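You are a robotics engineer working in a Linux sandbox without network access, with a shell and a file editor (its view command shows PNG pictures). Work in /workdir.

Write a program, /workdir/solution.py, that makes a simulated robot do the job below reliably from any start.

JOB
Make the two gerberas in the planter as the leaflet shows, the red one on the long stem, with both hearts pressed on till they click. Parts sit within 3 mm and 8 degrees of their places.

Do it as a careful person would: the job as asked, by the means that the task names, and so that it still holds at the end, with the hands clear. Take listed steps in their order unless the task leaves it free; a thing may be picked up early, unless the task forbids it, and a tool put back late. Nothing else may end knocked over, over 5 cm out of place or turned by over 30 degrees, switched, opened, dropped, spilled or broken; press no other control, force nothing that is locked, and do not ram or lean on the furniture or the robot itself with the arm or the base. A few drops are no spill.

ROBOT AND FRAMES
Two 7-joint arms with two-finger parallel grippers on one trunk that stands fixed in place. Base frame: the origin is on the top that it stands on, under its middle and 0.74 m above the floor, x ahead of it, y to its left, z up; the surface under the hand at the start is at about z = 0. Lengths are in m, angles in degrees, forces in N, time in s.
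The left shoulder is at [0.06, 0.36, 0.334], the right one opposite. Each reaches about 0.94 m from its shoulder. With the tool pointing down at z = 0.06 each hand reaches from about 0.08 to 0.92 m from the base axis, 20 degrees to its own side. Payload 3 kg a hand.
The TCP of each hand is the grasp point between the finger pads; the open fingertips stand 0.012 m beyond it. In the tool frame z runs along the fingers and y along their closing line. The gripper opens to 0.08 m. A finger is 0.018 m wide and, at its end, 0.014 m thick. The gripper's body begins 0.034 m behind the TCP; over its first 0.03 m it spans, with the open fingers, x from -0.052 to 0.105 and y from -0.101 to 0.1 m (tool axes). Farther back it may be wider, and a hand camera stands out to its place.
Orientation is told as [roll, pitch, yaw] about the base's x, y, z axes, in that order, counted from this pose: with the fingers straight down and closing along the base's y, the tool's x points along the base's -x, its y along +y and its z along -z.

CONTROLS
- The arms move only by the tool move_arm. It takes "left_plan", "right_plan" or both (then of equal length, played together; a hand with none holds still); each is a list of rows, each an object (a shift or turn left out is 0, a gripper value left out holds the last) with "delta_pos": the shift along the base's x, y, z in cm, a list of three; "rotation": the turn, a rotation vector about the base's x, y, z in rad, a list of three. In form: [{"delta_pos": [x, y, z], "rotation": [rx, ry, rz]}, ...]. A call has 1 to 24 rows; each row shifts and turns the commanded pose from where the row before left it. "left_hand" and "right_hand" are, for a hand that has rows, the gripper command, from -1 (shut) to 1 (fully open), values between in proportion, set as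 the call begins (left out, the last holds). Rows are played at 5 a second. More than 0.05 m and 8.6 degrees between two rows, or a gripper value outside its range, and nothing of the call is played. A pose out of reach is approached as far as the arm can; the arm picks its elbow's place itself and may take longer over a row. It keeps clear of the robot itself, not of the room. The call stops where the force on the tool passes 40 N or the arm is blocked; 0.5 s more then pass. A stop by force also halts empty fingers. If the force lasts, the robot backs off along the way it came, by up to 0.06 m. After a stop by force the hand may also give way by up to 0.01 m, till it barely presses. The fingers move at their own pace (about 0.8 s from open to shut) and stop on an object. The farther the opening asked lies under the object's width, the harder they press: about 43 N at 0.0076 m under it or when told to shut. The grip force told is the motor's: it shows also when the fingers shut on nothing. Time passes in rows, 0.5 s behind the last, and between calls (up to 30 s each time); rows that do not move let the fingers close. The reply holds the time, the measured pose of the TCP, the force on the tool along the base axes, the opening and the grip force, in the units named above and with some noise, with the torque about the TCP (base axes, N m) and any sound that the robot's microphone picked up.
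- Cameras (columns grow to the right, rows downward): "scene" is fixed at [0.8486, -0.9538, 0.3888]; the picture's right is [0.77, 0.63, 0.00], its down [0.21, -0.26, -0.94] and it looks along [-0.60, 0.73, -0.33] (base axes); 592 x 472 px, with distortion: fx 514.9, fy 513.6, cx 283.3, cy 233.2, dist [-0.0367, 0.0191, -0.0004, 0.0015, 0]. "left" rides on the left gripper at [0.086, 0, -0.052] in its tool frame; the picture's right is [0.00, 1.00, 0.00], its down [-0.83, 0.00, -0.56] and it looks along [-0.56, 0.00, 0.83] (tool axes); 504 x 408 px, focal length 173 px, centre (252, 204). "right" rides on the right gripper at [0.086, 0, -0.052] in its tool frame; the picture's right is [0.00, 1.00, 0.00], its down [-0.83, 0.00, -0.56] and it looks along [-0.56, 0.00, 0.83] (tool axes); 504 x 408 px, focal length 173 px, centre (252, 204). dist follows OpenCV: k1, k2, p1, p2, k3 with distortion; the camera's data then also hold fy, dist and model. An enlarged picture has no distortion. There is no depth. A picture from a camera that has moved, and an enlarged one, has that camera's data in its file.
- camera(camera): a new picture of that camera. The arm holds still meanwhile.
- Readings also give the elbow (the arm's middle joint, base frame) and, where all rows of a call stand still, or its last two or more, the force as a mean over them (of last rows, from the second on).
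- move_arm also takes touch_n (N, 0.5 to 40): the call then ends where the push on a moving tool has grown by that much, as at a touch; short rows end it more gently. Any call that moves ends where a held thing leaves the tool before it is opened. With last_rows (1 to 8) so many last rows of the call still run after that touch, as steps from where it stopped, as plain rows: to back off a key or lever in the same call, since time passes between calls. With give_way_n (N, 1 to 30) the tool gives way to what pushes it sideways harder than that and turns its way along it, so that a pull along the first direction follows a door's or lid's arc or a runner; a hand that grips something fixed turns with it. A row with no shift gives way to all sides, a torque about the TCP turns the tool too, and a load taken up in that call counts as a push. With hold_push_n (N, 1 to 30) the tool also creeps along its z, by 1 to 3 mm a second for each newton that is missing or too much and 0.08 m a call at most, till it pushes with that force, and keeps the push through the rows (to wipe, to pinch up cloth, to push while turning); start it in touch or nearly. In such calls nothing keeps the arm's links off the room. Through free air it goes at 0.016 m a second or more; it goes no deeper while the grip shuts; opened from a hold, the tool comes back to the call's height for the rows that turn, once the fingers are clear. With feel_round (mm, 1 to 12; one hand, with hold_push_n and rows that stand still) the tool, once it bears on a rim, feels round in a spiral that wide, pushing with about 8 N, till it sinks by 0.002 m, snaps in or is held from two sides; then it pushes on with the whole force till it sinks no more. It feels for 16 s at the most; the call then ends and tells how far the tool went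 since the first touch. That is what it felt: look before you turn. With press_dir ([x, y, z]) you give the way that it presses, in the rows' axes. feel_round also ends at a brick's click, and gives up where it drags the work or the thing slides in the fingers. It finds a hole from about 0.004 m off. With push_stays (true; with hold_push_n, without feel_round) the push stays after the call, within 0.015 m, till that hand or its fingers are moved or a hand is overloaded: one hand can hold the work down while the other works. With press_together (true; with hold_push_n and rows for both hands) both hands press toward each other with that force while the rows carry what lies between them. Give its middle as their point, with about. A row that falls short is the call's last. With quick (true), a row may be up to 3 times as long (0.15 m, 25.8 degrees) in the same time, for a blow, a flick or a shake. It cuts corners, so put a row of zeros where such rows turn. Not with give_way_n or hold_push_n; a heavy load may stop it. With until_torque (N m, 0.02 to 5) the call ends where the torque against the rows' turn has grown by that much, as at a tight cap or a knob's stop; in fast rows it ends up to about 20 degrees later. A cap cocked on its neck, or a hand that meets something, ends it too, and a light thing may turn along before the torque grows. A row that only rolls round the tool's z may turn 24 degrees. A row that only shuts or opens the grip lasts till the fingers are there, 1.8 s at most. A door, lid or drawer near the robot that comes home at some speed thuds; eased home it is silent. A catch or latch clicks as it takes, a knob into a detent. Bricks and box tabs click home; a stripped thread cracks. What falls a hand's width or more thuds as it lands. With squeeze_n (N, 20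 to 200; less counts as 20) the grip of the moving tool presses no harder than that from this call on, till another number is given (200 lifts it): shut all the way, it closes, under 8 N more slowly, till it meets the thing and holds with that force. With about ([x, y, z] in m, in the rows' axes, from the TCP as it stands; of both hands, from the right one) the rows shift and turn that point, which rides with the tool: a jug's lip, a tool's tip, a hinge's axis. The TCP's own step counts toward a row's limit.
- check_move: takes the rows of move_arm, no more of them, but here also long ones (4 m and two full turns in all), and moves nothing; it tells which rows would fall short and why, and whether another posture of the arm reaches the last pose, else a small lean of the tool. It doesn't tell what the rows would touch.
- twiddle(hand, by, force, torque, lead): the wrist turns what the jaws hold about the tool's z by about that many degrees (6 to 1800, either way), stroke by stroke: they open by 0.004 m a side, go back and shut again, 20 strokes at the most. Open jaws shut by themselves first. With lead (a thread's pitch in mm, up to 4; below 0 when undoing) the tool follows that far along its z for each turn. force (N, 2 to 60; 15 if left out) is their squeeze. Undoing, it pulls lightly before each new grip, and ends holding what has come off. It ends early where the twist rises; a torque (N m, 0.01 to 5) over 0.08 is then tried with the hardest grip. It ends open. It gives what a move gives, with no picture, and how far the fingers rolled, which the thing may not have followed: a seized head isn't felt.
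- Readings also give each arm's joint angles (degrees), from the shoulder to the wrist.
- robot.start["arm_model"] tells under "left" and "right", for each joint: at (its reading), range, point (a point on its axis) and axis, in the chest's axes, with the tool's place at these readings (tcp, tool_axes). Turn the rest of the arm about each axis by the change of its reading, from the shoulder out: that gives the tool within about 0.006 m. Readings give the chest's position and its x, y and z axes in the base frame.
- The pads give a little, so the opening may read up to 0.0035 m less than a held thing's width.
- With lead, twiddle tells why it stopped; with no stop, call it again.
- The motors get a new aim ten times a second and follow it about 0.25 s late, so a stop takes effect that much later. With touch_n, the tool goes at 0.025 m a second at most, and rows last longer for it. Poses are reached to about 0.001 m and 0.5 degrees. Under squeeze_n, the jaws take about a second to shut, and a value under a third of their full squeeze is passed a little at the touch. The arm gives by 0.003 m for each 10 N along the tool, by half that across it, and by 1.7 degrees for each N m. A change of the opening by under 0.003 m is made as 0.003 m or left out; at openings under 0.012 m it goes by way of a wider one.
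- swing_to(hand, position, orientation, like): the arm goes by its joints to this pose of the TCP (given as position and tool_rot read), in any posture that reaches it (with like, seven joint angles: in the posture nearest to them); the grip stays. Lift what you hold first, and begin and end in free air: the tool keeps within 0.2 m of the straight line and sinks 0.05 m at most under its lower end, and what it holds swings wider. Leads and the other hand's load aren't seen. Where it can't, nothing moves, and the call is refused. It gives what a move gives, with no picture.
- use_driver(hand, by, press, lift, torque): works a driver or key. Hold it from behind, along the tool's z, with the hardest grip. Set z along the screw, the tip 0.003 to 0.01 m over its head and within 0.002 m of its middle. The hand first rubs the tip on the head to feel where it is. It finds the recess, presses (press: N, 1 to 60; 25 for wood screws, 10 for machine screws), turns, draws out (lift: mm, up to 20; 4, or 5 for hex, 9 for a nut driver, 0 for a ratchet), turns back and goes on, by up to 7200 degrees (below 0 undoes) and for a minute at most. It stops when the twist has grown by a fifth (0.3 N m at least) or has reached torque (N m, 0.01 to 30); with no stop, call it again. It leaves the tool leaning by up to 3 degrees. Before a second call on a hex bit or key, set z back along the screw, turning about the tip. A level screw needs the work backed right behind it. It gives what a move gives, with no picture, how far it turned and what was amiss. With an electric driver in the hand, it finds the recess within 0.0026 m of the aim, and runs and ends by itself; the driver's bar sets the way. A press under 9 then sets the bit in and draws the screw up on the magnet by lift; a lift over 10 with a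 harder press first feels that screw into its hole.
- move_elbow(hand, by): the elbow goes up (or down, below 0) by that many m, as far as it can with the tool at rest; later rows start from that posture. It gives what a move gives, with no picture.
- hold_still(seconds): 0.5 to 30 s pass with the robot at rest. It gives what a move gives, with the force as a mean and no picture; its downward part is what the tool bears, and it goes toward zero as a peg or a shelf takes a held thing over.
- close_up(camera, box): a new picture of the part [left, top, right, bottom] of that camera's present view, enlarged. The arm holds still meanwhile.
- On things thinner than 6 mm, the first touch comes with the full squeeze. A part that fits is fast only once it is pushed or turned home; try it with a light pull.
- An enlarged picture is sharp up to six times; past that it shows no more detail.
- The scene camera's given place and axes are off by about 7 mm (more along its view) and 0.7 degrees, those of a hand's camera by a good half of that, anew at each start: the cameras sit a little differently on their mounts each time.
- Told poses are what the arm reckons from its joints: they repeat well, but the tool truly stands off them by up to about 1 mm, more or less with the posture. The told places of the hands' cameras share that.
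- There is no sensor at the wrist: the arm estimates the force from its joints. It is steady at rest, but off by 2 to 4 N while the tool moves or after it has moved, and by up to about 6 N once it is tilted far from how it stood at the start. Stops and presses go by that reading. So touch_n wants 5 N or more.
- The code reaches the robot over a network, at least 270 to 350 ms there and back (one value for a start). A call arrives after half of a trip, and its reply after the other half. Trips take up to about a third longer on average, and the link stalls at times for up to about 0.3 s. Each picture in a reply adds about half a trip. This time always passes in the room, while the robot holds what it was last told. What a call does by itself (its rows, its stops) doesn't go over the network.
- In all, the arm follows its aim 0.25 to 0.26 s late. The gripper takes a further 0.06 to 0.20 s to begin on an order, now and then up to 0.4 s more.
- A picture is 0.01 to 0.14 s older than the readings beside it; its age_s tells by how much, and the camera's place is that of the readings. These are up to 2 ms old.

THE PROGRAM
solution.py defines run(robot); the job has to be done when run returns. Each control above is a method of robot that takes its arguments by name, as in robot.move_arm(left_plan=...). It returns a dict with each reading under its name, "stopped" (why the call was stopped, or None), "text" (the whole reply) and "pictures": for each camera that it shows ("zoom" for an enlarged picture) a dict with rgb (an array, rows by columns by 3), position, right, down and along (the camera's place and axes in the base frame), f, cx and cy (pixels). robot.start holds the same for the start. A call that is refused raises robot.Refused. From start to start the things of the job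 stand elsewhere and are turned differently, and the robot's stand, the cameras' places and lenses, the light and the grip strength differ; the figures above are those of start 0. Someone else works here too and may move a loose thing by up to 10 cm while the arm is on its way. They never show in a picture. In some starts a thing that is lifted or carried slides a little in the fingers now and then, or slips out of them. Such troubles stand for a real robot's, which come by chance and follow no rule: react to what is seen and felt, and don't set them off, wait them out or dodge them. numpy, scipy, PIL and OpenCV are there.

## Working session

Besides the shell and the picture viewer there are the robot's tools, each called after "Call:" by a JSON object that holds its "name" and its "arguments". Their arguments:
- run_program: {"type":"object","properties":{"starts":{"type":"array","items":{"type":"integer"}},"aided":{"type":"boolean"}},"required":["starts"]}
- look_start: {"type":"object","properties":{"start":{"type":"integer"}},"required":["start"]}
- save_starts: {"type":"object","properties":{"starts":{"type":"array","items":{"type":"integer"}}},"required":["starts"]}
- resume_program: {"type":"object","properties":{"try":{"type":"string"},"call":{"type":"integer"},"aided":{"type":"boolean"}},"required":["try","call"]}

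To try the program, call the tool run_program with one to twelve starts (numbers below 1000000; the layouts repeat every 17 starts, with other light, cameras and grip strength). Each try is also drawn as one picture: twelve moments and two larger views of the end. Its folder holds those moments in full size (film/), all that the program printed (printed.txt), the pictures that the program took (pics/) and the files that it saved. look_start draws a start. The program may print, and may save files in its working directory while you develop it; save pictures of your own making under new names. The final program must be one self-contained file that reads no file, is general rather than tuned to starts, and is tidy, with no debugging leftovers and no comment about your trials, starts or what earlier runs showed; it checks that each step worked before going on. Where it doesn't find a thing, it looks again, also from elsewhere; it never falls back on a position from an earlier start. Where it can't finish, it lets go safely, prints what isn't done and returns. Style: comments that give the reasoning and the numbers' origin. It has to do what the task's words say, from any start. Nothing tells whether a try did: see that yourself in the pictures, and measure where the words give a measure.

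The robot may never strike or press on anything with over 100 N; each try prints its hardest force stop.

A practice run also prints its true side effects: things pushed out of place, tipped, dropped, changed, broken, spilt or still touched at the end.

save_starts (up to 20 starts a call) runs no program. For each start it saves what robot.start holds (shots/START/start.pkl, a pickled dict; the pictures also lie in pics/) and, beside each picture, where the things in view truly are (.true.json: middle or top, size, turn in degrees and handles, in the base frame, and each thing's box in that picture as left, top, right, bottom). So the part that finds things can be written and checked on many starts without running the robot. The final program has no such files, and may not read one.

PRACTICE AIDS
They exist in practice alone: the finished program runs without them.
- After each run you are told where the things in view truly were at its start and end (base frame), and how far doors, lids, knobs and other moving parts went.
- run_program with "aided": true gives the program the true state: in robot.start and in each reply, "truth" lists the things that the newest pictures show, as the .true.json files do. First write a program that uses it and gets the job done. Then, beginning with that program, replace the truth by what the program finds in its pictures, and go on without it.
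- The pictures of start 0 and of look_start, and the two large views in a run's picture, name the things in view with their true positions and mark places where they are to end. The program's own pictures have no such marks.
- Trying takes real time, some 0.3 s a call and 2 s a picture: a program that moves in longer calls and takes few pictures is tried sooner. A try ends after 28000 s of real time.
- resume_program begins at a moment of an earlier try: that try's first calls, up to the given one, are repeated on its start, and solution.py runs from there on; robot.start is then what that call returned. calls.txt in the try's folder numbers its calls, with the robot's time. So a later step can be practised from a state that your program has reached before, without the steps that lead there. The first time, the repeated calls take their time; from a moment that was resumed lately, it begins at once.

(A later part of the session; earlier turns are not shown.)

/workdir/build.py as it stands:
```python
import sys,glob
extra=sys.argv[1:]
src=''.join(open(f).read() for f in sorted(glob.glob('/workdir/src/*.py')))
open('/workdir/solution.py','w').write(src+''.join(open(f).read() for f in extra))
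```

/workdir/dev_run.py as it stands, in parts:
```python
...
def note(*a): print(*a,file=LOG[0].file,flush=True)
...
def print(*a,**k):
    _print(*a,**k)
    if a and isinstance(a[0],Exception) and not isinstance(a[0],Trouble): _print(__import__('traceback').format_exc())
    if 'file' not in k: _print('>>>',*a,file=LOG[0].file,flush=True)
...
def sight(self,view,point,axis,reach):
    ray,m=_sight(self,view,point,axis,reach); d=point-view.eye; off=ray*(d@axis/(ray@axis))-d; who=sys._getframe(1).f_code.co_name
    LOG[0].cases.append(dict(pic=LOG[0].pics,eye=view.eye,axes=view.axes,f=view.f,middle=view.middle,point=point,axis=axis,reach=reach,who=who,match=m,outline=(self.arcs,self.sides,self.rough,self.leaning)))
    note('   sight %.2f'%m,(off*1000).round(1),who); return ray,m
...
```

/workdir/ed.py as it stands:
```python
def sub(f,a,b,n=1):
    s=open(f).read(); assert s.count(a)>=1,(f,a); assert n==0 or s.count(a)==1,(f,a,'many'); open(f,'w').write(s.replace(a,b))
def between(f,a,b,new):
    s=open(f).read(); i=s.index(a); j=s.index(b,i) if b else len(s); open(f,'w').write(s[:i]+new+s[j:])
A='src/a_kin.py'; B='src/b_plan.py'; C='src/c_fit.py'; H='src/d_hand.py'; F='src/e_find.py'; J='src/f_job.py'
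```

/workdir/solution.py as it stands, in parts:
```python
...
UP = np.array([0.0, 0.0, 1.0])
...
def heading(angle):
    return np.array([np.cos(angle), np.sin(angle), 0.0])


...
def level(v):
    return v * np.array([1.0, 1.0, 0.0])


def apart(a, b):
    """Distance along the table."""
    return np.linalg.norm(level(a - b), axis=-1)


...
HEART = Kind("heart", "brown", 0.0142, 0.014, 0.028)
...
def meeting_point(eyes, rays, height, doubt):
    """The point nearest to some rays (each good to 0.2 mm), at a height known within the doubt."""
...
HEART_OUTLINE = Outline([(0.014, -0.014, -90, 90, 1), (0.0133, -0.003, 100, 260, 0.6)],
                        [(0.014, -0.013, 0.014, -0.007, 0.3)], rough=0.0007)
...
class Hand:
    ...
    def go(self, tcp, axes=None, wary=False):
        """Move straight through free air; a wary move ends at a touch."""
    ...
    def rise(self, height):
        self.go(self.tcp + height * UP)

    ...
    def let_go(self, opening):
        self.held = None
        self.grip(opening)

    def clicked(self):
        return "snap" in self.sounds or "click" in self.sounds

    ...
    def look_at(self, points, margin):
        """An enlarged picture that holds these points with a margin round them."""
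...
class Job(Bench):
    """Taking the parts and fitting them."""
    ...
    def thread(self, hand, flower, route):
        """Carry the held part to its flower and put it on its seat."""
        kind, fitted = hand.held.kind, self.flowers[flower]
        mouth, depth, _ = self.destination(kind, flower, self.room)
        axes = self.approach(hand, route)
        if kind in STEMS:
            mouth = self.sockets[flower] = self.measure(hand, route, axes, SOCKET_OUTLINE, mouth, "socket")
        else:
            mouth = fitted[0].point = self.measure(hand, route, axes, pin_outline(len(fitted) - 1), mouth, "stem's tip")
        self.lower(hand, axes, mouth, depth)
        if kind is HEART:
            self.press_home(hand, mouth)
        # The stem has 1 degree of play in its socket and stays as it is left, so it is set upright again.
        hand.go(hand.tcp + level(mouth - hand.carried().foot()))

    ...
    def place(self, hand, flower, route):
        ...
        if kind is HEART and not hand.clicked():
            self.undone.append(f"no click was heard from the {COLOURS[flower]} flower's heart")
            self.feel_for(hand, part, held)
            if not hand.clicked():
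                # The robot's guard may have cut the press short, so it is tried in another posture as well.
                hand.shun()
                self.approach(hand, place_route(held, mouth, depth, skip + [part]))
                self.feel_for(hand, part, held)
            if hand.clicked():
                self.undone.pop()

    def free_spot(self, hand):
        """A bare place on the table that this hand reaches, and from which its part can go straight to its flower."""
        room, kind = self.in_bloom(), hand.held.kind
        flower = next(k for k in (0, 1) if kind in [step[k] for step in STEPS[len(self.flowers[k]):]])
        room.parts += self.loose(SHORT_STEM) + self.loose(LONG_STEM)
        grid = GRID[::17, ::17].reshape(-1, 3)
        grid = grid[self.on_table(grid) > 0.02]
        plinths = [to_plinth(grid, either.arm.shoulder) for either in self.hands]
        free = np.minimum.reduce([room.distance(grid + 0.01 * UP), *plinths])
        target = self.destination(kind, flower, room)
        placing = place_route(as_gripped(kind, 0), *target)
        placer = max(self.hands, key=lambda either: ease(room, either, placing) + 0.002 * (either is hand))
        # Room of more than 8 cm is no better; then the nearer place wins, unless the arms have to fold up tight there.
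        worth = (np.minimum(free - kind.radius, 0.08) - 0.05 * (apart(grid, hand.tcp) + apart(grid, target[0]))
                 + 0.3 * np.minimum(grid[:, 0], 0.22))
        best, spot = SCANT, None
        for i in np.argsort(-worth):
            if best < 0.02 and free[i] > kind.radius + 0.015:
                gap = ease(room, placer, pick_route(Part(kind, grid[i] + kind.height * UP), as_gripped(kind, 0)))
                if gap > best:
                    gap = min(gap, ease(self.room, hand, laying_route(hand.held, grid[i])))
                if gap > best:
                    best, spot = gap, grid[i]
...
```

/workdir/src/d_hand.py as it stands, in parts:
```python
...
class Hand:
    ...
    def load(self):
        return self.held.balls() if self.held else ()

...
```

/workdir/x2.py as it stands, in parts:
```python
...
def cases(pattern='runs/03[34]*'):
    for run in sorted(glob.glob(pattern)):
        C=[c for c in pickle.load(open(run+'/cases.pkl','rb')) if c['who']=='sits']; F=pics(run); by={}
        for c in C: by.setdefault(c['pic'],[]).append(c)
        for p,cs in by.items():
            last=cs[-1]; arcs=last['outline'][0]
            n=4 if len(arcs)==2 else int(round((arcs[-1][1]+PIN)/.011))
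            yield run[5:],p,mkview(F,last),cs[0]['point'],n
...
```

```bash
cd /workdir && PYTHONPATH=. python3 - <<'E'
from ed import *
sub(J,'''        # The stem has 1 degree of play in its socket and stays as it is left, so it is set upright again.
''','''        # The stem has some play in its socket and stays as it is left, so it is set upright again.
''')
sub(J,'''            if hand.clicked():
                self.undone.pop()
''','''            if hand.clicked():
                self.undone.pop()
        if kind is HEART:
            self.straighten(hand, part, held, self.sockets[flower])

    @staticmethod
    def straighten(hand, heart, held, socket):
        """A stem's play lets its heart stand up to 4 mm off the socket's plumb line. Take out a lean of over 2 mm."""
        for _ in range(2):
            view = hand.look_at(heart.point, 0.035)
            ray, match = HEART_OUTLINE.sight(view, heart.point, UP, 0.006)
            seen, _ = meeting_point([view.eye], [ray], heart.point[2], 0.0007)
            # A heart that seems still farther off doesn't lean: then the planter has shifted.
            if match < 0.35 or not 0.002 < apart(seen, socket) < 0.0055:
                return
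            grip = seen - hand.axes @ held.point
            hand.go(grip + 0.04 * UP)
            try:
                hand.go(grip, wary=True)
                hand.grip(0)
                hand.go(grip + level(socket - seen), wary=True)
            finally:
                hand.let_go(HEART.width + 0.012)
                hand.rise(0.09)
''')
E
cat > dev_inject6.py <<'E'

# ---- development only: leave the stem leaning
_thread=Job.thread
_rng=np.random.default_rng()
def thread(self,hand,flower,route):
    kind=hand.held.kind
    _thread(self,hand,flower,route)
    if kind is HEART:
        d=0.0035*heading(_rng.uniform(0,6.28)); note('>>> LEAN',(1000*d).round(1))
        hand.go(hand.tcp+d)
Job.thread=thread
E
awk 'length>120' src/*.py; python3 build.py dev_truth.py dev_log.py dev_inject6.py dev_run.py 2>&1; cat dev_inject5.py | head -20; head -c 300 dev_run.py; grep -n "^def run\|^_run\|^LOG" solution.py
```

```text
# ---- development only: stems always fall once, and are taken off their middle
P_DROP,P_STEM=0,.6
_shaft=by_the_shaft
def by_the_shaft(kind,pitch,share): return _shaft(kind,pitch,{0.5:0.9,0.7:0.7,0.9:0.5}[share])

import sys
def note(*a): print(*a,file=LOG[0].file,flush=True)
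LOG=[]
_print=print
def print(*a,**k):
    _print(*a,**k)
    if a and isinstance(a[0],Exception) and not isinstance(a[0],Trouble): _print(__import__('traceback').format_exc())
    if 'file' not in k: _print('>>>',*a,file=LOG[0].file,fl2382:def run(robot):
2458:LOG=[]
2489:_run=run
2490:def run(robot):
```

Call:
{"name": "run_program", "arguments": {"starts": [203,204,205]}}

```text
start 203: the program ran to its end; ended at 615 s after 405 calls; force stops 0; side effects: none; picture: runs/050_start203/film.png
truly, at the start (base frame, m): stick planter middle [0.281, 0.282, 0.026], turned 141.0 degrees; long green stem middle [0.398, 0.118, 0.083], turned -45.0 degrees; green sepal ring middle [0.166, 0.209, 0.006], turned 74.0 degrees; large red petal ring middle [0.38, 0.356, 0.006], turned 54.0 degrees; small red petal ring middle [0.201, -0.199, 0.006], turned -91.0 degrees; short green stem middle [0.327, 0.047, 0.066], turned -45.0 degrees; green sepal ring middle [0.06, 0.149, 0.006], turned -134.0 degrees; large yellow petal ring middle [0.17, 0.037, 0.006], turned 44.0 degrees; small yellow petal ring middle [0.54, 0.311, 0.006], turned 87.0 degrees; brown flower heart middle [0.447, 0.251, 0.007], turned -11.0 degrees; brown flower heart middle [0.09, -0.064, 0.007], turned 136.0 degrees; leaflet middle [0.59, 0.002, 0.133], turned -141.0 degrees; stem block middle [0.362, 0.083, 0.015], turned -135.0 degrees
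truly, at the end (base frame, m): stick planter middle [0.281, 0.282, 0.026], turned 141.0 degrees; long green stem middle [0.238, 0.319, 0.103], turned 111.0 degrees; green sepal ring middle [0.326, 0.245, 0.116], turned 95.0 degrees; large red petal ring middle [0.239, 0.319, 0.162], turned 51.0 degrees; small red petal ring middle [0.239, 0.319, 0.173], turned 15.0 degrees; short green stem middle [0.326, 0.245, 0.086], turned -59.0 degrees; green sepal ring middle [0.239, 0.318, 0.151], turned -94.0 degrees; large yellow petal ring middle [0.325, 0.245, 0.127], turned 89.0 degrees; small yellow petal ring middle [0.326, 0.245, 0.138], turned -48.0 degrees; brown flower heart middle [0.326, 0.245, 0.151], turned 45.0 degrees; brown flower heart middle [0.239, 0.319, 0.186], turned 147.0 degrees
Both gerberas are made.

start 204: the program ran to its end; ended at 722 s after 469 calls; force stops 0; side effects: none; picture: runs/050_start204/film.png
truly, at the start (base frame, m): stick planter middle [0.245, -0.263, 0.026], turned 68.0 degrees; long green stem middle [0.341, -0.1, 0.083], turned 53.0 degrees; green sepal ring middle [0.082, -0.2, 0.006], turned 174.0 degrees; large red petal ring middle [0.246, -0.012, 0.006], turned 173.0 degrees; small red petal ring middle [0.345, -0.389, 0.006], turned -42.0 degrees; short green stem middle [0.421, -0.161, 0.066], turned 53.0 degrees; green sepal ring middle [0.535, -0.541, 0.006], turned 144.0 degrees; large yellow petal ring middle [0.505, -0.276, 0.006], turned 121.0 degrees; small yellow petal ring middle [0.098, 0.068, 0.006], turned 41.0 degrees; brown flower heart middle [0.249, 0.127, 0.007], turned 31.0 degrees; brown flower heart middle [0.577, -0.195, 0.007], turned -92.0 degrees; leaflet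 middle [0.616, -0.026, 0.133], turned -45.0 degrees; stem block middle [0.381, -0.131, 0.015], turned -37.0 degrees
truly, at the end (base frame, m): stick planter middle [0.245, -0.263, 0.026], turned 68.0 degrees; long green stem middle [0.267, -0.209, 0.103], turned 40.0 degrees; green sepal ring middle [0.224, -0.317, 0.116], turned 158.0 degrees; large red petal ring middle [0.267, -0.21, 0.162], turned 166.0 degrees; small red petal ring middle [0.267, -0.21, 0.173], turned -14.0 degrees; short green stem middle [0.223, -0.317, 0.086], turned -3.0 degrees; green sepal ring middle [0.267, -0.21, 0.151], turned -158.0 degrees; large yellow petal ring middle [0.223, -0.317, 0.127], turned 75.0 degrees; small yellow petal ring middle [0.223, -0.317, 0.138], turned -45.0 degrees; brown flower heart middle [0.268, -0.21, 0.186], turned 8.0 degrees; brown flower heart middle [0.223, -0.317, 0.151], turned 97.0 degrees
the large yellow ring is not where it was
Both gerberas are made.

start 205: the program ran to its end; ended at 707 s after 446 calls; force stops 0; side effects: none; picture: runs/050_start205/film.png
truly, at the start (base frame, m): stick planter middle [0.274, -0.184, 0.026], turned 42.0 degrees; long green stem middle [0.368, -0.049, 0.083], turned 45.0 degrees; green sepal ring middle [0.059, -0.176, 0.006], turned -52.0 degrees; large red petal ring middle [0.204, -0.013, 0.006], turned -97.0 degrees; small red petal ring middle [0.525, -0.165, 0.006], turned -43.0 degrees; short green stem middle [0.438, -0.12, 0.066], turned 45.0 degrees; green sepal ring middle [0.316, -0.346, 0.006], turned 84.0 degrees; large yellow petal ring middle [0.508, -0.299, 0.006], turned 127.0 degrees; small yellow petal ring middle [0.199, 0.157, 0.006], turned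 -64.0 degrees; brown flower heart middle [0.09, -0.057, 0.007], turned -49.0 degrees; brown flower heart middle [0.411, -0.374, 0.007], turned -77.0 degrees; leaflet middle [0.628, -0.032, 0.133], turned -41.0 degrees; stem block middle [0.403, -0.085, 0.015], turned -45.0 degrees
truly, at the end (base frame, m): stick planter middle [0.274, -0.184, 0.026], turned 42.0 degrees; long green stem middle [0.317, -0.145, 0.103], turned 35.0 degrees; green sepal ring middle [0.231, -0.223, 0.116], turned 179.0 degrees; large red petal ring middle [0.316, -0.145, 0.162], turned -97.0 degrees; small red petal ring middle [0.316, -0.145, 0.173], turned -53.0 degrees; short green stem middle [0.23, -0.223, 0.086], turned 19.0 degrees; green sepal ring middle [0.316, -0.145, 0.151], turned 94.0 degrees; large yellow petal ring middle [0.23, -0.223, 0.127], turned -39.0 degrees; small yellow petal ring middle [0.231, -0.223, 0.138], turned 90.0 degrees; brown flower heart middle [0.316, -0.145, 0.186], turned -54.0 degrees; brown flower heart middle [0.23, -0.223, 0.151], turned 123.0 degrees
the small yellow ring has slipped out of the fingers
Both gerberas are made.
```

```bash
cd /workdir && for d in runs/050*; do echo $d; grep -n "LEAN\|sight.*shows\|sight.*straighten" $d/log.txt | tail -9 | cut -c1-70; done; grep -A14 "LEAN" runs/050_start203/log.txt | cut -c1-150 | head -34
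```

```text
runs/050_start203
429:   sight 0.74 [ 0.4 -0.5  0. ] shows
469:   sight 0.76 [ 0.3 -0.8  0. ] shows
540:   sight 0.79 [ 0.2 -0.3  0. ] shows
581:>>> LEAN [ 3.5 -0.2  0. ]
586:   sight 0.83 [-0.4  0.4  0. ] shows
588:   sight 0.83 [-0.4  0.5  0. ] straighten
636:>>> LEAN [3.5 0.2 0. ]
641:   sight 0.57 [3.  0.2 0. ] shows
643:   sight 0.56 [3.  0.2 0. ] straighten
runs/050_start204
558:   sight 0.86 [0.9 0.9 0. ] shows
610:   sight 0.57 [-0.3 -0.3  0. ] shows
647:>>> LEAN [ 3.5 -0.5  0. ]
652:   sight 0.85 [-0. -0.  0.] shows
654:   sight 0.83 [-0.1 -0.   0. ] straighten
699:>>> LEAN [ 2.  -2.9  0. ]
704:   sight 0.68 [ 2.5 -1.1  0. ] shows
706:   sight 0.71 [ 2.5 -0.8  0. ] straighten
714:   sight 0.68 [ 0.5 -0.8  0. ] straighten
runs/050_start205
461:   sight 0.73 [-0.2  0.4  0. ] shows
551:   sight 0.62 [-0.6 -0.1  0. ] shows
590:   sight 0.61 [0.5 0.5 0. ] shows
632:>>> LEAN [1.2 3.3 0. ]
637:   sight 0.85 [0.2 0.7 0. ] shows
639:   sight 0.86 [0.1 0.7 0. ] straighten
682:>>> LEAN [-2.9  2.   0. ]
687:   sight 0.66 [-0.8  0.5  0. ] shows
689:   sight 0.67 [-0.7  0.5  0. ] straighten
>>> LEAN [ 3.5 -0.2  0. ]
356 724s move_arm right go<thread<place t=546.5 [0.329,0.2457,0.1569] [0.5,0.3,100.5] F[-1.2,-0.9,3.6] w=0.0273 q=[66,32,0,100,0,49,-34]  
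357 728s move_arm right grip<let_go<place t=548.1 [0.3288,0.2456,0.1568] [0.6,0.4,100.5] F[1.0,-0.8,0.1] w=0.0403 q=[66,32,0,100,0,49,-35]  
358 729s move_arm right go<rise<place t=549.5 [0.3305,0.2451,0.2462] [-0.1,0.3,100.0] F[0.3,-1.9,-0.4] w=0.0403 q=[65,24,1,98,-1,58,-34]  
359 731s close_up right look_at<shows<place #111  
   sight 0.83 [-0.4  0.4  0. ] shows
360 732s close_up right look_at<straighten<place #112  
   sight 0.83 [-0.4  0.5  0. ] straighten
PICK heart [ 0.091 -0.064  0.014] left worth 0.014 pitch 0.50 True tilt 0
361 736s move_arm left grip<pick<pick t=553.5 [0.3328,0.1304,0.7671] [0.0,0.1,-40.1] F[-1.0,0.4,-0.9] w=0.0418 q=[40,-8,0,57,0,132,0]  
362 739s swing_to right swing<follow<rest t=555.9 [0.3389,0.0854,0.3913] [-0.2,-0.1,75.2] F[0.7,-1.1,0.0] w=0.0403 q=[60,-6,-2,117,0,69,-17] dq=2.8  
363 741s swing_to right swing<follow<rest t=557.8 [0.2908,-0.0848,0.4495] [0.0,-0.2,49.9] F[0.3,-1.0,-0.1] w=0.0403 q=[49,-36,1,136,0,80,0] dq=1.2  
364 743s swing_to right swing<follow<rest t=559.9 [0.3106,-0.0612,0.6357] [-0.1,-0.1,50.0] F[-0.6,-1.9,-0.2] w=0.0403 q=[51,-22,-1,96,0,106,0] dq=1.2 
365 745s swing_to right swing<follow<rest t=562.0 [0.2892,-0.087,0.7666] [-0.1,-0.2,50.0] F[-0.4,-2.0,-0.1] w=0.0403 q=[50,-9,0,58,0,131,0] dq=0.6  
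366 747s swing_to left swing<follow<travel t=564.2 [0.4649,0.1196,0.4994] [2.1,19.3,-21.3] F[1.2,-0.6,-0.7] w=0.0418 q=[33,-2,-3,94,1,108,9] dq=11.3  
--
>>> LEAN [3.5 0.2 0. ]
398 825s move_arm left go<thread<place t=605.5 [0.2404,0.3199,0.1955] [-0.2,29.2,14.9] F[-2.1,-0.5,-0.9] w=0.0264 q=[62,-80,-74,169,-45,96,66]  
399 828s move_arm left grip<let_go<place t=606.9 [0.2401,0.3196,0.1955] [-0.1,28.9,14.9] F[-1.3,-0.8,-1.1] w=0.0405 q=[62,-80,-73,169,-45,96,66]  
400 830s move_arm left go<rise<place t=608.3 [0.24,0.3199,0.2864] [-0.1,28.7,15.0] F[1.2,0.0,-1.0] w=0.0405 q=[66,-84,-57,162,-30,105,70]  
401 831s close_up left look_at<shows<place #120  
   sight 0.57 [3.  0.2 0. ] shows
402 832s close_up left look_at<straighten<place #121  
   sight 0.56 [3.  0.2 0. ] straighten
403 834s swing_to left swing<follow<rest t=611.3 [0.3272,0.4302,0.4923] [-1.3,16.2,22.7] F[0.7,1.4,-1.6] w=0.0405 q=[46,-56,-37,128,-18,112,44] dq=4.4
404 836s swing_to left swing<follow<rest t=613.3 [0.3488,0.3688,0.6883] [-0.5,3.5,9.2] F[-1.0,1.7,0.7] w=0.0405 q=[34,-33,-18,92,-9,122,23] dq=1.7  
405 837s swing_to left swing<follow<rest t=615.3 [0.395,0.238,0.7671] [-0.1,0.2,-20.1] F[-1.9,0.2,-0.8] w=0.0405 q=[20,-8,0,57,0,132,0] dq=0.5  
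>>> Both gerberas are made.
```

```bash
cd /workdir && python3 - <<'E'
import pickle,numpy as np
for s in (203,204,205):
    C=pickle.load(open(f'runs/050_start{s}/cases.pkl','rb'))
    print(s)
    for c in C:
        if c['who'] in('shows','straighten'): print(' ',c['who'],c['point'].round(4),c['eye'].round(3))
E
grep -n "PICK\|SHORT" runs/050_start203/log.txt | cut -c1-110
```

```text
203
  shows [0.3263 0.2457 0.1507] [0.24  0.254 0.274]
  shows [0.2366 0.3189 0.186 ] [0.301 0.261 0.31 ]
  shows [0.3262 0.2459 0.1504] [0.34  0.16  0.269]
  shows [0.236  0.3188 0.1861] [0.179 0.279 0.326]
  shows [0.3258 0.2457 0.15  ] [0.347 0.162 0.281]
  shows [0.236  0.3187 0.1861] [0.32  0.34  0.314]
  shows [0.3259 0.2457 0.1499] [0.342 0.175 0.313]
  shows [0.2368 0.3189 0.1861] [0.297 0.256 0.325]
  shows [0.326  0.2459 0.1559] [0.344 0.16  0.299]
  straighten [0.326  0.2459 0.1559] [0.344 0.16  0.299]
  shows [0.2355 0.3191 0.1921] [0.187 0.306 0.368]
  straighten [0.2355 0.3191 0.1921] [0.187 0.307 0.368]
204
  shows [ 0.2223 -0.3163  0.151 ] [ 0.277 -0.258  0.268]
  shows [ 0.266  -0.2089  0.1861] [ 0.297 -0.136  0.303]
  shows [ 0.2224 -0.3164  0.151 ] [ 0.287 -0.27   0.262]
  shows [ 0.2666 -0.2095  0.1862] [ 0.211 -0.254  0.327]
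  shows [ 0.2223 -0.3173  0.151 ] [ 0.196 -0.375  0.294]
  shows [ 0.2655 -0.2085  0.1865] [ 0.242 -0.133  0.308]
  shows [ 0.2225 -0.3167  0.151 ] [ 0.286 -0.268  0.283]
  shows [ 0.267  -0.2096  0.1865] [ 0.211 -0.254  0.349]
  shows [ 0.2223 -0.3162  0.157 ] [ 0.284 -0.263  0.291]
  straighten [ 0.2223 -0.3162  0.157 ] [ 0.284 -0.263  0.291]
  shows [ 0.2656 -0.2088  0.1926] [ 0.243 -0.152  0.347]
  straighten [ 0.2656 -0.2088  0.1926] [ 0.243 -0.152  0.347]
  straighten [ 0.2656 -0.2088  0.1926] [ 0.242 -0.148  0.347]
205
  shows [ 0.2305 -0.2229  0.151 ] [ 0.265 -0.143  0.277]
  shows [ 0.3165 -0.1452  0.1859] [ 0.338 -0.061  0.311]
  shows [ 0.2302 -0.2229  0.1508] [ 0.145 -0.224  0.276]
  shows [ 0.3163 -0.1449  0.1858] [ 0.231 -0.153  0.305]
  shows [ 0.23   -0.2226  0.1508] [ 0.162 -0.229  0.304]
  shows [ 0.3167 -0.1449  0.186 ] [ 0.255 -0.084  0.317]
  shows [ 0.2301 -0.2229  0.1508] [ 0.144 -0.223  0.292]
  shows [ 0.3163 -0.1452  0.1853] [ 0.233 -0.153  0.327]
  shows [ 0.2299 -0.2228  0.1568] [ 0.162 -0.228  0.323]
  straighten [ 0.2299 -0.2228  0.1568] [ 0.162 -0.228  0.323]
  shows [ 0.3167 -0.145   0.1914] [ 0.266 -0.143  0.374]
  straighten [ 0.3167 -0.145   0.1914] [ 0.266 -0.143  0.374]
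185:PICK short stem [0.327 0.047 0.131] right worth 0.020 pitch 0.00 True tilt 0
223:SHORT short stem 0.2 calls 6 off [0.2 0.3]
229:PICK long stem [0.397 0.117 0.166] right worth 0.020 pitch 0.00 True tilt 0
266:SHORT long stem -0.5 calls 7 off [-0.1  0.4]
272:PICK sepal ring [0.166 0.208 0.011] right worth 0.020 pitch 0.00 True tilt 0
303:SHORT sepal ring 0.8 calls 4 off [0.2 1. ]
309:PICK sepal ring [0.062 0.148 0.011] right worth 0.018 pitch 0.25 True tilt 0
346:SHORT sepal ring -0.3 calls 4 off [0.6 0.7]
352:PICK large yellow ring [0.171 0.036 0.011] right worth 0.020 pitch 0.00 True tilt 0
388:SHORT large yellow ring 0.5 calls 4 off [0.2 0.9]
394:PICK large red ring [0.38  0.355 0.011] right worth 0.015 pitch 0.00 True tilt 0
424:SHORT large red ring -0.1 calls 4 off [0.7 0.1]
430:PICK small yellow ring [0.54  0.31  0.011] right worth 0.018 pitch 0.25 True tilt 0
464:SHORT small yellow ring 1.0 calls 4 off [0.6 1.4]
470:PICK small red ring [ 0.202 -0.2    0.011] left worth 0.019 pitch 0.00 False tilt 0
498:PICK small red ring [ 0.242 -0.085  0.011] right worth 0.019 pitch 0.00 True tilt 0
535:SHORT small red ring -0.1 calls 4 off [0.7 0.4]
541:PICK heart [0.447 0.248 0.014] right worth 0.020 pitch 0.00 True tilt 0
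575:SHORT heart 3.0 calls 4 off [0.6 1.1]
589:PICK heart [ 0.091 -0.064  0.014] left worth 0.014 pitch 0.50 True tilt 0
631:SHORT heart 1.7 calls 4 off [ 0.3 -0.1]
```

```bash
cd /workdir && grep -n "lay_down" runs/049_start196/log.txt | cut -c1-420 | head -8; grep -h "push<lay_down" runs/04[2-9]*/log.txt | sed 's/.*t=//' | cut -c1-95 | head -40
```

```text
365:205 492s check_move right can_go<approach<lay_down  
366:206 496s move_arm right go<lay_down<set_aside t=348.2 [0.5142,-0.2198,0.0279] [0.0,0.1,-0.2] F[-0.3,2.0,-0.1] w=0.0177 q=[17,25,0,140,0,15,18]  
367:207 499s move_arm right push<lay_down<set_aside t=350.5 [0.5148,-0.2196,0.0175] [0.0,0.1,-0.2] F[-2.0,0.8,1.1] w=0.0177 q=[17,27,0,139,0,14,18] stopped in row 8 (right hand): the force on the tool passed its limit at 40 N (the readings are from after the stop); the commanded pose is now the measured one {'stops so far': '1, the hardest at 40 N', 'stopped in row 8 (right hand)': 'the force on the tool passed its l
368:208 501s move_arm right go<lay_down<set_aside t=351.5 [0.5148,-0.2197,0.0175] [0.0,0.1,-0.2] F[-1.6,0.6,0.4] w=0.0177 q=[17,27,0,139,0,14,18]  {'stops so far': '1, the hardest at 40 N'}
369:209 502s move_arm right grip<let_go<lay_down t=352.7 [0.5147,-0.2197,0.0174] [0.0,0.1,-0.2] F[-1.4,0.8,0.5] w=0.0328 q=[17,27,0,139,0,14,18]  {'stops so far': '1, the hardest at 40 N'}
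370:210 503s move_arm right go<lay_down<set_aside t=354.1 [0.5142,-0.2197,0.0985] [0.0,0.0,-0.2] F[-1.3,1.4,0.0] w=0.0328 q=[17,14,0,142,0,24,17]  {'stops so far': '1, the hardest at 40 N'}
485:299 716s check_move right can_go<approach<lay_down  
486:300 721s move_arm right go<lay_down<set_aside t=510.2 [0.4458,-0.2878,0.0269] [0.1,0.2,74.8] F[-1.6,0.3,-0.6] w=0.0172 q=[-42,28,40,149,-64,20,-18]  {'stops so far': '1, the hardest at 40 N'}
348.6 [0.5487,-0.2205,0.0163] [-0.1,-0.2,25.0] F[0.7,-1.3,1.3] w=0.0175 q=[16,30,0,133,0,17,-9]
347.9 [0.4461,-0.2885,0.0173] [-0.1,0.1,80.0] F[-0.5,-0.4,0.4] w=0.0175 q=[-41,30,38,148,-67,20
484.6 [0.1748,-0.0504,0.0166] [-0.1,0.0,155.6] F[0.4,-1.7,-0.1] w=0.0175 q=[69,18,-1,164,-9,-2,
682.1 [0.3424,-0.3569,0.0177] [0.0,-19.8,-164.7] F[1.5,-2.4,0.0] w=0.0266 q=[48,76,32,51,-14,62
563.4 [0.2415,0.0514,0.0178] [-0.2,-10.3,119.7] F[0.0,1.9,1.0] w=0.0177 q=[52,19,6,154,-8,18,-1
411.2 [0.2443,0.1164,0.0182] [0.0,39.1,-65.0] F[1.0,-2.7,0.1] w=0.0178 q=[87,27,-28,144,10,52,-
353.7 [0.4808,-0.2878,0.0178] [0.0,0.0,164.9] F[0.9,0.0,0.6] w=0.0173 q=[56,67,2,58,-2,55,-137]
442.6 [0.2157,-0.0122,0.0199] [0.1,48.3,20.2] F[0.3,1.1,1.6] w=0.017 q=[8,37,41,141,36,36,33] s
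456.1 [0.5484,-0.2548,0.0167] [0.0,-0.4,100.1] F[-3.0,-2.2,2.1] w=0.0174 q=[10,29,2,135,-2,16,-
416.5 [0.208,-0.0163,0.0188] [0.6,-19.9,-170.2] F[-0.2,-1.1,1.1] w=0.0172 q=[15,31,41,149,-6,16
733.9 [0.2067,-0.0503,0.0168] [0.1,28.7,-175.1] F[1.6,-0.5,1.0] w=0.0265 q=[119,33,-42,145,-44,
489.7 [0.2074,-0.0503,0.0222] [-0.2,-10.7,-114.8] F[0.4,1.0,0.4] w=0.0172 q=[78,17,-10,157,12,1
740.2 [0.4808,0.2885,0.0171] [0.0,-19.9,129.7] F[0.6,0.4,0.9] w=0.0267 q=[32,71,35,65,-18,47,-7
168.4 [0.4146,-0.2887,0.017] [0.1,28.6,-45.1] F[-1.0,0.9,0.1] w=0.0262 q=[-54,36,48,148,-17,32,
670.5 [0.2427,0.02,0.0192] [0.2,-19.8,-109.9] F[1.6,-1.2,-0.1] w=0.0179 q=[69,26,-4,136,0,38,-1
919.9 [0.4807,-0.2887,0.0156] [0.1,-0.4,-4.9] F[0.9,-0.4,0.6] w=0.0274 q=[57,68,0,58,0,54,52] s
374.3 [0.5489,-0.2192,0.0173] [-0.3,-0.2,10.0] F[-0.5,1.3,0.3] w=0.0172 q=[16,30,0,133,-1,17,7]
340.1 [0.446,-0.2884,0.0158] [-0.1,0.0,90.1] F[-1.8,-0.7,1.6] w=0.0174 q=[-41,30,38,148,-68,20,
635.8 [0.3451,-0.3569,0.0157] [0.0,-10.1,174.9] F[0.5,0.2,0.2] w=0.027 q=[59,74,16,46,-8,66,-11
500.4 [0.2422,0.0508,0.0191] [0.1,-9.9,120.1] F[-0.2,0.6,-0.6] w=0.0177 q=[50,18,7,154,-9,18,-1
698.2 [0.2432,-0.018,0.0199] [0.4,28.4,-69.9] F[1.3,4.3,0.4] w=0.0262 q=[70,29,-5,130,0,50,-4] 
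569.7 [0.2435,-0.0159,0.0165] [0.0,-19.7,-90.1] F[0.8,0.2,1.6] w=0.0269 q=[35,30,22,157,-2,-21,
464.0 [0.2144,-0.0133,0.0193] [0.4,48.7,20.2] F[-0.4,0.1,-0.1] w=0.0174 q=[7,38,42,141,35,36,34
403.7 [0.1069,0.1901,0.016] [0.0,0.1,105.1] F[2.9,-0.9,0.8] w=0.0262 q=[84,34,1,124,-2,22,-19] 
1102.5 [0.4801,0.2895,0.0169] [0.0,-20.1,130.1] F[1.1,-2.4,0.1] w=0.0267 q=[32,72,35,64,-18,48,
168.8 [0.4154,-0.2897,0.0195] [0.1,28.5,-44.9] F[-0.6,-0.3,-0.2] w=0.0262 q=[-55,36,49,148,-16,
573.0 [0.1078,-0.1225,0.0184] [0.1,0.2,110.1] F[1.6,-0.6,-0.2] w=0.0175 q=[37,38,40,133,-58,28,
831.4 [0.2418,0.0188,0.0189] [0.3,-19.7,-109.8] F[1.3,-0.6,0.0] w=0.0179 q=[70,26,-4,137,0,37,-
452.4 [0.2415,0.1189,0.0197] [0.1,-19.9,65.2] F[-1.9,-1.0,-0.5] w=0.0173 q=[-44,-38,126,159,53,
651.0 [0.2085,-0.0496,0.0164] [-0.2,0.4,-59.8] F[0.8,-0.4,2.6] w=0.018 q=[68,24,2,146,-2,10,11]
703.0 [0.5142,0.3578,0.0164] [0.0,-0.1,19.9] F[-0.9,1.0,2.7] w=0.018 q=[0,26,0,143,0,11,20] sto
748.5 [0.208,-0.1861,0.0163] [0.1,-0.2,-74.9] F[-0.5,-1.6,1.3] w=0.018 q=[74,36,1,121,-2,23,1] 
837.3 [0.5127,0.2222,0.0157] [0.0,-10.4,-94.8] F[0.4,1.2,3.3] w=0.0265 q=[-18,32,27,140,-18,12,
166.2 [0.2424,0.0879,0.0176] [-0.1,28.7,59.8] F[2.0,-0.8,0.5] w=0.0262 q=[58,36,8,116,-2,56,8] 
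374.1 [0.3797,-0.3214,0.02] [-0.1,-20.1,-144.9] F[0.3,-0.5,1.1] w=0.0179 q=[38,68,35,71,-16,48,
624.0 [0.1739,-0.0501,0.0164] [-0.1,0.2,150.2] F[0.0,0.9,-0.8] w=0.0179 q=[70,18,-2,164,-7,-2,-
791.9 [0.3794,-0.3565,0.0174] [-0.1,-0.1,-139.9] F[1.5,0.0,-0.4] w=0.0182 q=[65,72,2,50,-2,59,-
831.0 [0.1738,-0.0502,0.0178] [-0.3,0.0,-69.9] F[0.4,-0.9,-0.9] w=0.0175 q=[72,23,2,148,-2,8,6]
872.0 [0.3105,0.0179,0.0167] [0.0,0.2,-90.2] F[1.3,0.2,0.2] w=0.0179 q=[53,23,0,149,-2,8,-35] s
625.3 [0.2415,-0.0155,0.0173] [-0.1,0.3,155.3] F[-0.9,-0.4,2.3] w=0.0179 q=[62,21,0,155,-2,4,-9
```

```bash
cd /workdir && PYTHONPATH=. python3 - <<'E'
from ed import *
sub(J,'''        # The stem has some play in its socket and stays as it is left, so it is set upright again.
''','''        # The stem has some play in its socket and may stay as it is left, so it is set upright again.
''')
sub(J,'''        """A stem's play lets its heart stand up to 4 mm off the socket's plumb line. Take out a lean of over 2 mm."""
''','''        """A stem's play lets its heart stand up to 4 mm off the socket's plumb line.
        Where that is more than half of the 3 mm allowed, the flower is set upright by its heart."""
''')
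sub(J,"not 0.002 < apart(seen, socket) < 0.0055","not 0.0015 < apart(seen, socket) < 0.0055")
E
python3 build.py; awk 'length>120' src/*.py; cat src/a_kin.py
```

```text
"""Make the two potted gerberas: stems, sepal rings, large rings, small rings and hearts, in the leaflet's order.

1. The hand cameras find the leaflet by stereo, which tells where the wall is. From high above they then
   find the planter, the stem block and the loose parts by colour and size, to a few millimetres.
2. A ring's hole catches a stem's tip from 1.9 mm off, and the cameras sit some 4 mm off their told places.
   So each camera is first set up on a ring's hub, and every part, socket and tip is measured anew from
   close by, by fitting its outline to enlarged pictures.
3. The robot keeps clear of itself but not of the room, so postures and ways are planned here, with the
   arms as strings of balls. Whichever hand has the more room takes a part; the other waits up high.
4. Each step is checked: a grip by the opening, a seat by touch, depth and a look, a heart by its click.
   A part that was moved or has fallen is searched for from several sides, and laid ready again;
   if the flowers keep the hands from it, they are taken apart as far as need be.

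Lengths are in m, angles in rad and places in the base frame, unless something else is said.
"""
from collections import namedtuple
from copy import copy
from itertools import product

import cv2
import numpy as np
from scipy.ndimage import map_coordinates
from scipy.optimize import least_squares, minimize
from scipy.sparse.csgraph import dijkstra
from scipy.spatial.transform import Rotation

UP = np.array([0.0, 0.0, 1.0])
CLOSING = np.array([0.0, 1.0, 0.0])         # the fingers' closing line, in the tool's axes
TOOL_DOWN = np.diag([-1.0, 1.0, -1.0])      # the tool's axes at roll = pitch = yaw = 0


# ---------------------------------------------------------------- geometry

def unit(v):
    v = np.asarray(v, float)
    return v / np.maximum(np.linalg.norm(v, axis=-1, keepdims=True), 1e-12)


def dot(a, b):
    return np.sum(a * b, axis=-1)


def turn(axis, angle):
    """Rotation matrices about the coordinate axis 0, 1 or 2; the angle may be an array."""
    angle = np.asarray(angle, float)
    i, j = (axis + 1) % 3, (axis + 2) % 3
    m = np.zeros(angle.shape + (3, 3))
    m[..., axis, axis] = 1
    m[..., i, i] = m[..., j, j] = np.cos(angle)
    m[..., j, i] = np.sin(angle)
    m[..., i, j] = -np.sin(angle)
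    return m


def tool_axes(yaw, pitch=0.0):
    """The tool turned by yaw and leaning about its closing line; a pitch above 0 lifts the camera."""
    return turn(2, yaw) @ turn(1, pitch) @ TOOL_DOWN


def roll_pitch_yaw(axes):
    """The tool's axes as the robot tells them, in degrees."""
    m = axes @ TOOL_DOWN
    yaw = np.arctan2(m[1, 0], m[0, 0])
    m = turn(2, -yaw) @ m
    return np.degrees([np.arctan2(-m[1, 2], m[1, 1]), np.arctan2(-m[2, 0], m[0, 0]), yaw]).tolist()


def heading(angle):
    return np.array([np.cos(angle), np.sin(angle), 0.0])


def circle(count):
    return np.array([heading(2 * np.pi * k / count) for k in range(count)])


def level(v):
    return v * np.array([1.0, 1.0, 0.0])


def apart(a, b):
    """Distance along the table."""
    return np.linalg.norm(level(a - b), axis=-1)


def across(axis):
    """Two unit vectors square to an axis."""
    first = unit(np.cross(axis, np.eye(3)[np.argmin(abs(axis))]))
    return np.array([first, np.cross(axis, first)])


def tipped(axis):
    """A rotation that takes the upright to an axis."""
    return np.column_stack([*across(axis), axis])


# ---------------------------------------------------------------- the arms

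class Arm:
    """Kinematics and outline of one arm. Joint angles are in radians and unmirrored."""

    def __init__(self, name, start):
        model = start["arm_model"][name]
        point, axis = np.array(model["point"]), np.array(model["axis"])
        self.name = name
        self.shoulder = np.array(start["chest position"]) + point[0]
        # One arm is the other's mirror image, and counts its roll joints the other way round.
        mirror = np.sign(axis[0][2])
        self.sign = np.array([mirror, 1, mirror, 1, mirror, 1, mirror])
        limits = np.radians(model["range"]) * self.sign[:, None]
        self.low, self.high = limits.min(1), limits.max(1)
        self.upper = np.linalg.norm(point[2] - point[1])
        self.crank = np.linalg.norm(point[3] - point[2])
        self.fore = abs((point[4] - point[3]) @ axis[4])
        self.length = abs((np.array(model["tcp"]) - point[5]) @ axis[6])
        self.offset = np.linalg.norm(np.cross(point[6] - point[5], axis[6]))
        # The elbow is kept 15 degrees short of straight, lest it snap through; that costs 1 cm of reach.
        self.low[3] = np.arctan2(self.crank, self.upper) + np.arctan2(self.crank, self.fore) + np.radians(15)

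    def frames(self, q):
        """Origin and axes of the seven links; the last is the tool's, with the TCP as origin."""
        q = np.asarray(q, float)
        steps = [(0, 0, 0), (0, 0, 0), (0, 0, self.upper), (self.crank, 0, 0),
                 (-self.crank, 0, self.fore), (0, 0, 0), (-self.offset, 0, self.length)]
        p, r, out = self.shoulder + np.zeros(q.shape[:-1] + (3,)), np.eye(3), []
        for k, step in enumerate(steps):
            p = p + r @ np.array(step, float)
            r = r @ turn(1 if k % 2 else 2, q[..., k])
            out.append((p, r))
        return out

    def facing(self, tcp, z):
        """The way square to the tool's z that, seen from above, leads to the shoulder."""
        back = level(self.shoulder - tcp)
        back = back - UP * (dot(back, z) / np.minimum(z[..., 2], -0.1))[..., None]
        return unit(back - z * dot(back, z)[..., None])

    def solve(self, tcp, axes, swivel):
        """Joints for tool poses (arrays broadcast), and their room to the nearest limit (below 0: none).

        The swivel turns the wrist about the tool's z, away from where it faces the shoulder;
        that fixes the arm's one spare freedom, and 0 is the elbow straight up."""
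        swivel = np.asarray(swivel, float)[..., None]
        x, z = axes[..., 0], axes[..., 2]
        back = self.facing(tcp, z)
        x6 = back * np.cos(swivel) + np.cross(z, back) * np.sin(swivel)
        y6 = np.cross(z, x6)
        z = z + 0 * x6
        reach = tcp - self.length * z + self.offset * x6 - self.shoulder
        d = np.linalg.norm(reach, axis=-1)
        a, b = np.hypot(self.upper, self.crank), np.hypot(self.fore, self.crank)
        bend_a, bend_b = np.arctan2(self.crank, self.upper), np.arctan2(self.crank, self.fore)
        cos_elbow = (d * d - a * a - b * b) / (2 * a * b)
        q4 = np.arccos(np.clip(cos_elbow, -1, 1)) + bend_a + bend_b
        # The forearm lies on a cone round the line from shoulder to wrist, square to the wrist's axis.
        cone = np.arccos(np.clip((d * d + b * b - a * a) / (2 * d * b), -1, 1)) + bend_b
        u = unit(reach)
        ux, uz = dot(u, x6), dot(u, z)
        cos_wrist = np.cos(cone) / np.hypot(ux, uz)
        q6 = np.arctan2(-ux, uz) - np.arccos(np.clip(cos_wrist, -1, 1))
        z5 = z * np.cos(q6)[..., None] - x6 * np.sin(q6)[..., None]
        y4 = unit(np.cross(u, z5))
        x4 = np.cross(y4, z5)
        q5 = np.arctan2(-dot(y6, x4), dot(y6, y4))
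        z3 = z5 * np.cos(q4)[..., None] - x4 * np.sin(q4)[..., None]
        q7 = np.arctan2(dot(x, y6), dot(x, x6))
        q7 = (q7 - self.low[6] + 0.2) % (2 * np.pi) + self.low[6] - 0.2
        # Of the two shoulder postures take the one that faces the wrist.
        side = np.where(dot(z3[..., :2], reach[..., :2]) < 0, -1.0, 1.0)
        q1 = np.arctan2(side * z3[..., 1], side * z3[..., 0])
        q2 = side * np.arccos(np.clip(z3[..., 2], -1, 1))
        y2 = np.stack([-np.sin(q1), np.cos(q1), 0 * q1], -1)
        q3 = np.arctan2(-dot(y4, np.cross(y2, z3)), dot(y4, y2))
        q = np.stack(np.broadcast_arrays(q1, q2, q3, q4, q5, q6, q7), -1)
        return q, np.where((abs(cos_elbow) < 1) & (abs(cos_wrist) < 1), self.play(q), -1.0)

    def play(self, q):
        return np.minimum(q - self.low, self.high - q).min(-1)

    def track(self, q, shift):
        """Joints after the tool has gone straight by a shift, as in rows, where the arm moves them as little as it can.

        Also their least room on the way; none near a dead point, where they have to rush and the arm
        would swing its elbow wide. Elsewhere a joint turns by under 5 degrees for a centimetre."""
        def step(q):
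            frames = self.frames(q)
            axis = np.stack([axes[..., 1 if k % 2 else 2] for k, (_, axes) in enumerate(frames)], -2)
            lever = frames[6][0][..., None, :] - np.stack([origin for origin, _ in frames], -2)
            rates = np.concatenate([np.cross(axis, lever), axis], -1)
            return (rates @ np.linalg.solve(np.swapaxes(rates, -1, -2) @ rates + 1e-8 * np.eye(6), twist))[..., 0]

        count = int(np.linalg.norm(shift, axis=-1).max() / 0.035) + 1
        twist, room = np.concatenate([shift, 0 * shift], -1)[..., None] / count, self.play(q)
        for _ in range(count):
            change = step(q + step(q) / 2)
            q = q + change
            calm = abs(change).max(-1) < 0.01 + 9 * np.linalg.norm(shift, axis=-1) / count
            room = np.where(calm, np.minimum(room, self.play(q)), -1.0)
        return q, room

    def balls(self, q, opening=0.05, load=()):
        """Middles and radii of balls that cover the arm, and the link that each belongs to.
        The fingers count as link 7; the load, given as (x, y, z, radius) in the tool's axes, as link 8."""
        fingers = [(7, x, side * (opening / 2 + out), z, radius) for side in (-1, 1)
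                   for x, out, z, radius in FINGER_BALLS]
        table = np.array(ARM_BALLS + fingers + [(8, *ball) for ball in load])
        link = table[:, 0].astype(int)
        table[link < 6, 2] *= self.sign[0]
        middles = [origin[..., None, :] + table[np.minimum(link, 6) == k, 1:4] @ np.swapaxes(axes, -1, -2)
                   for k, (origin, axes) in enumerate(self.frames(q))]
        return np.concatenate(middles, -2), table[:, 4], link


# (link, x, y, z, radius) in the links' axes, as the castings and the hand measure in the scene camera.
ARM_BALLS = (
    [(0, 0, y, z, 0.062) for y, z in ((0, -0.16), (-0.01, -0.1), (-0.04, -0.04), (-0.07, 0))]
    + [(1, 0, y, z, 0.06) for y, z in ((0.07, 0), (0.04, 0.05), (0, 0.11), (0, 0.17))]
    + [(2, x, y, z, 0.058) for x, y, z in ((0, 0, -0.09), (0.035, 0.03, -0.04), (0.082, 0.055, 0))]
    + [(3, x, y, z, 0.058) for x, y, z in ((0, -0.055, 0), (-0.04, -0.03, 0.04), (-0.082, 0, 0.09))]
    + [(4, 0, y, z, r) for y, z, r in ((0, -0.23, 0.058), (0.035, -0.18, 0.05), (0.065, -0.13, 0.04),
                                       (0.08, -0.07, 0.042), (0.08, 0, 0.05), (0.035, 0, 0.05))]
    + [(5, x, 0, z, r) for x, z, r in ((0, 0, 0.055), (-0.088, -0.03, 0.052), (-0.088, 0.02, 0.052),
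                                       (-0.088, 0.07, 0.048))]
    + [(6, 0, y, -0.054, 0.022) for y in (-0.079, -0.053, -0.026, 0, 0.026, 0.053, 0.079)]
    + [(6, 0, y, -0.08, 0.028) for y in (-0.073, -0.037, 0, 0.037, 0.073)]
    + [(6, x, y, -0.043, 0.01) for x in (-0.009, 0.009) for y in (-0.092, 0.092)]
    + [(6, -0.036, 0, -0.06, 0.021), (6, -0.036, 0, -0.076, 0.021), (6, 0.092, 0, -0.062, 0.023),
       (6, 0.065, 0, -0.095, 0.016), (6, 0, 0, -0.12, 0.046), (6, 0, -0.06, -0.122, 0.026),
       (6, 0, 0.06, -0.122, 0.026)])
# (x, distance outward from the pad, z, radius): a finger is 18 mm wide and thickens towards its root.
FINGER_BALLS = ((0, 0.007, 0.002, 0.01), (0, 0.009, -0.01, 0.012), (0, 0.014, -0.025, 0.015))


def to_box(points, middle, axes, half):
    """Distance from points to a box (below 0 inside)."""
    over = abs((points - middle) @ axes) - half
    return np.linalg.norm(np.maximum(over, 0), axis=-1) + np.minimum(over.max(-1), 0)


def to_rod(points, a, b, radius):
    """Distance from points to a rod with round ends."""
    a, b = np.asarray(a, float), np.asarray(b, float)
    t = np.clip((points - a) @ (b - a) / max((b - a) @ (b - a), 1e-12), 0, 1)
    return np.linalg.norm(points - a - t[..., None] * (b - a), axis=-1) - radius


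def to_drum(points, foot, radius, height, axis=UP):
    """Distance from points to a cylinder."""
    up = (points - foot) @ axis
    side = np.linalg.norm(points - foot - up[..., None] * axis, axis=-1) - radius
    end = abs(up - height / 2) - height / 2
    return np.hypot(np.maximum(side, 0), np.maximum(end, 0)) + np.minimum(np.maximum(side, end), 0)


def to_mast(points):
    """Distance to the robot's camera mast on the base axis: foot, plate and leaning pole (measured in pictures)."""
    return np.minimum.reduce([
        to_drum(points, np.zeros(3), 0.05, 0.065), to_drum(points, np.zeros(3), 0.034, 0.09),
        to_box(points, np.array([-0.018, 0, 0.101]), np.eye(3), np.array([0.096, 0.025, 0.012])),
        to_rod(points, (0, 0, 0.11), (-0.19, 0, 0.95), 0.021)])


def to_plinth(points, shoulder):
    """Distance to the fixed casting under a shoulder, which reaches 0.155 m back."""
    foot = level(shoulder)
    return np.minimum.reduce([
        to_drum(points, foot, 0.062, 0.15), to_drum(points, foot, 0.078, 0.06),
        to_box(points, foot + [-0.085, 0, 0.045], np.eye(3), np.array([0.07, 0.075, 0.045])),
        to_box(points, foot + [-0.085, 0, 0.008], np.eye(3), np.array([0.07, 0.097, 0.008]))])


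def to_guard(points, shoulder):
    """Distance to the drum round an arm's foot that the robot itself keeps the hands out of (as check_move tells)."""
    return to_drum(points, level(shoulder), 0.098, 0.16)
```

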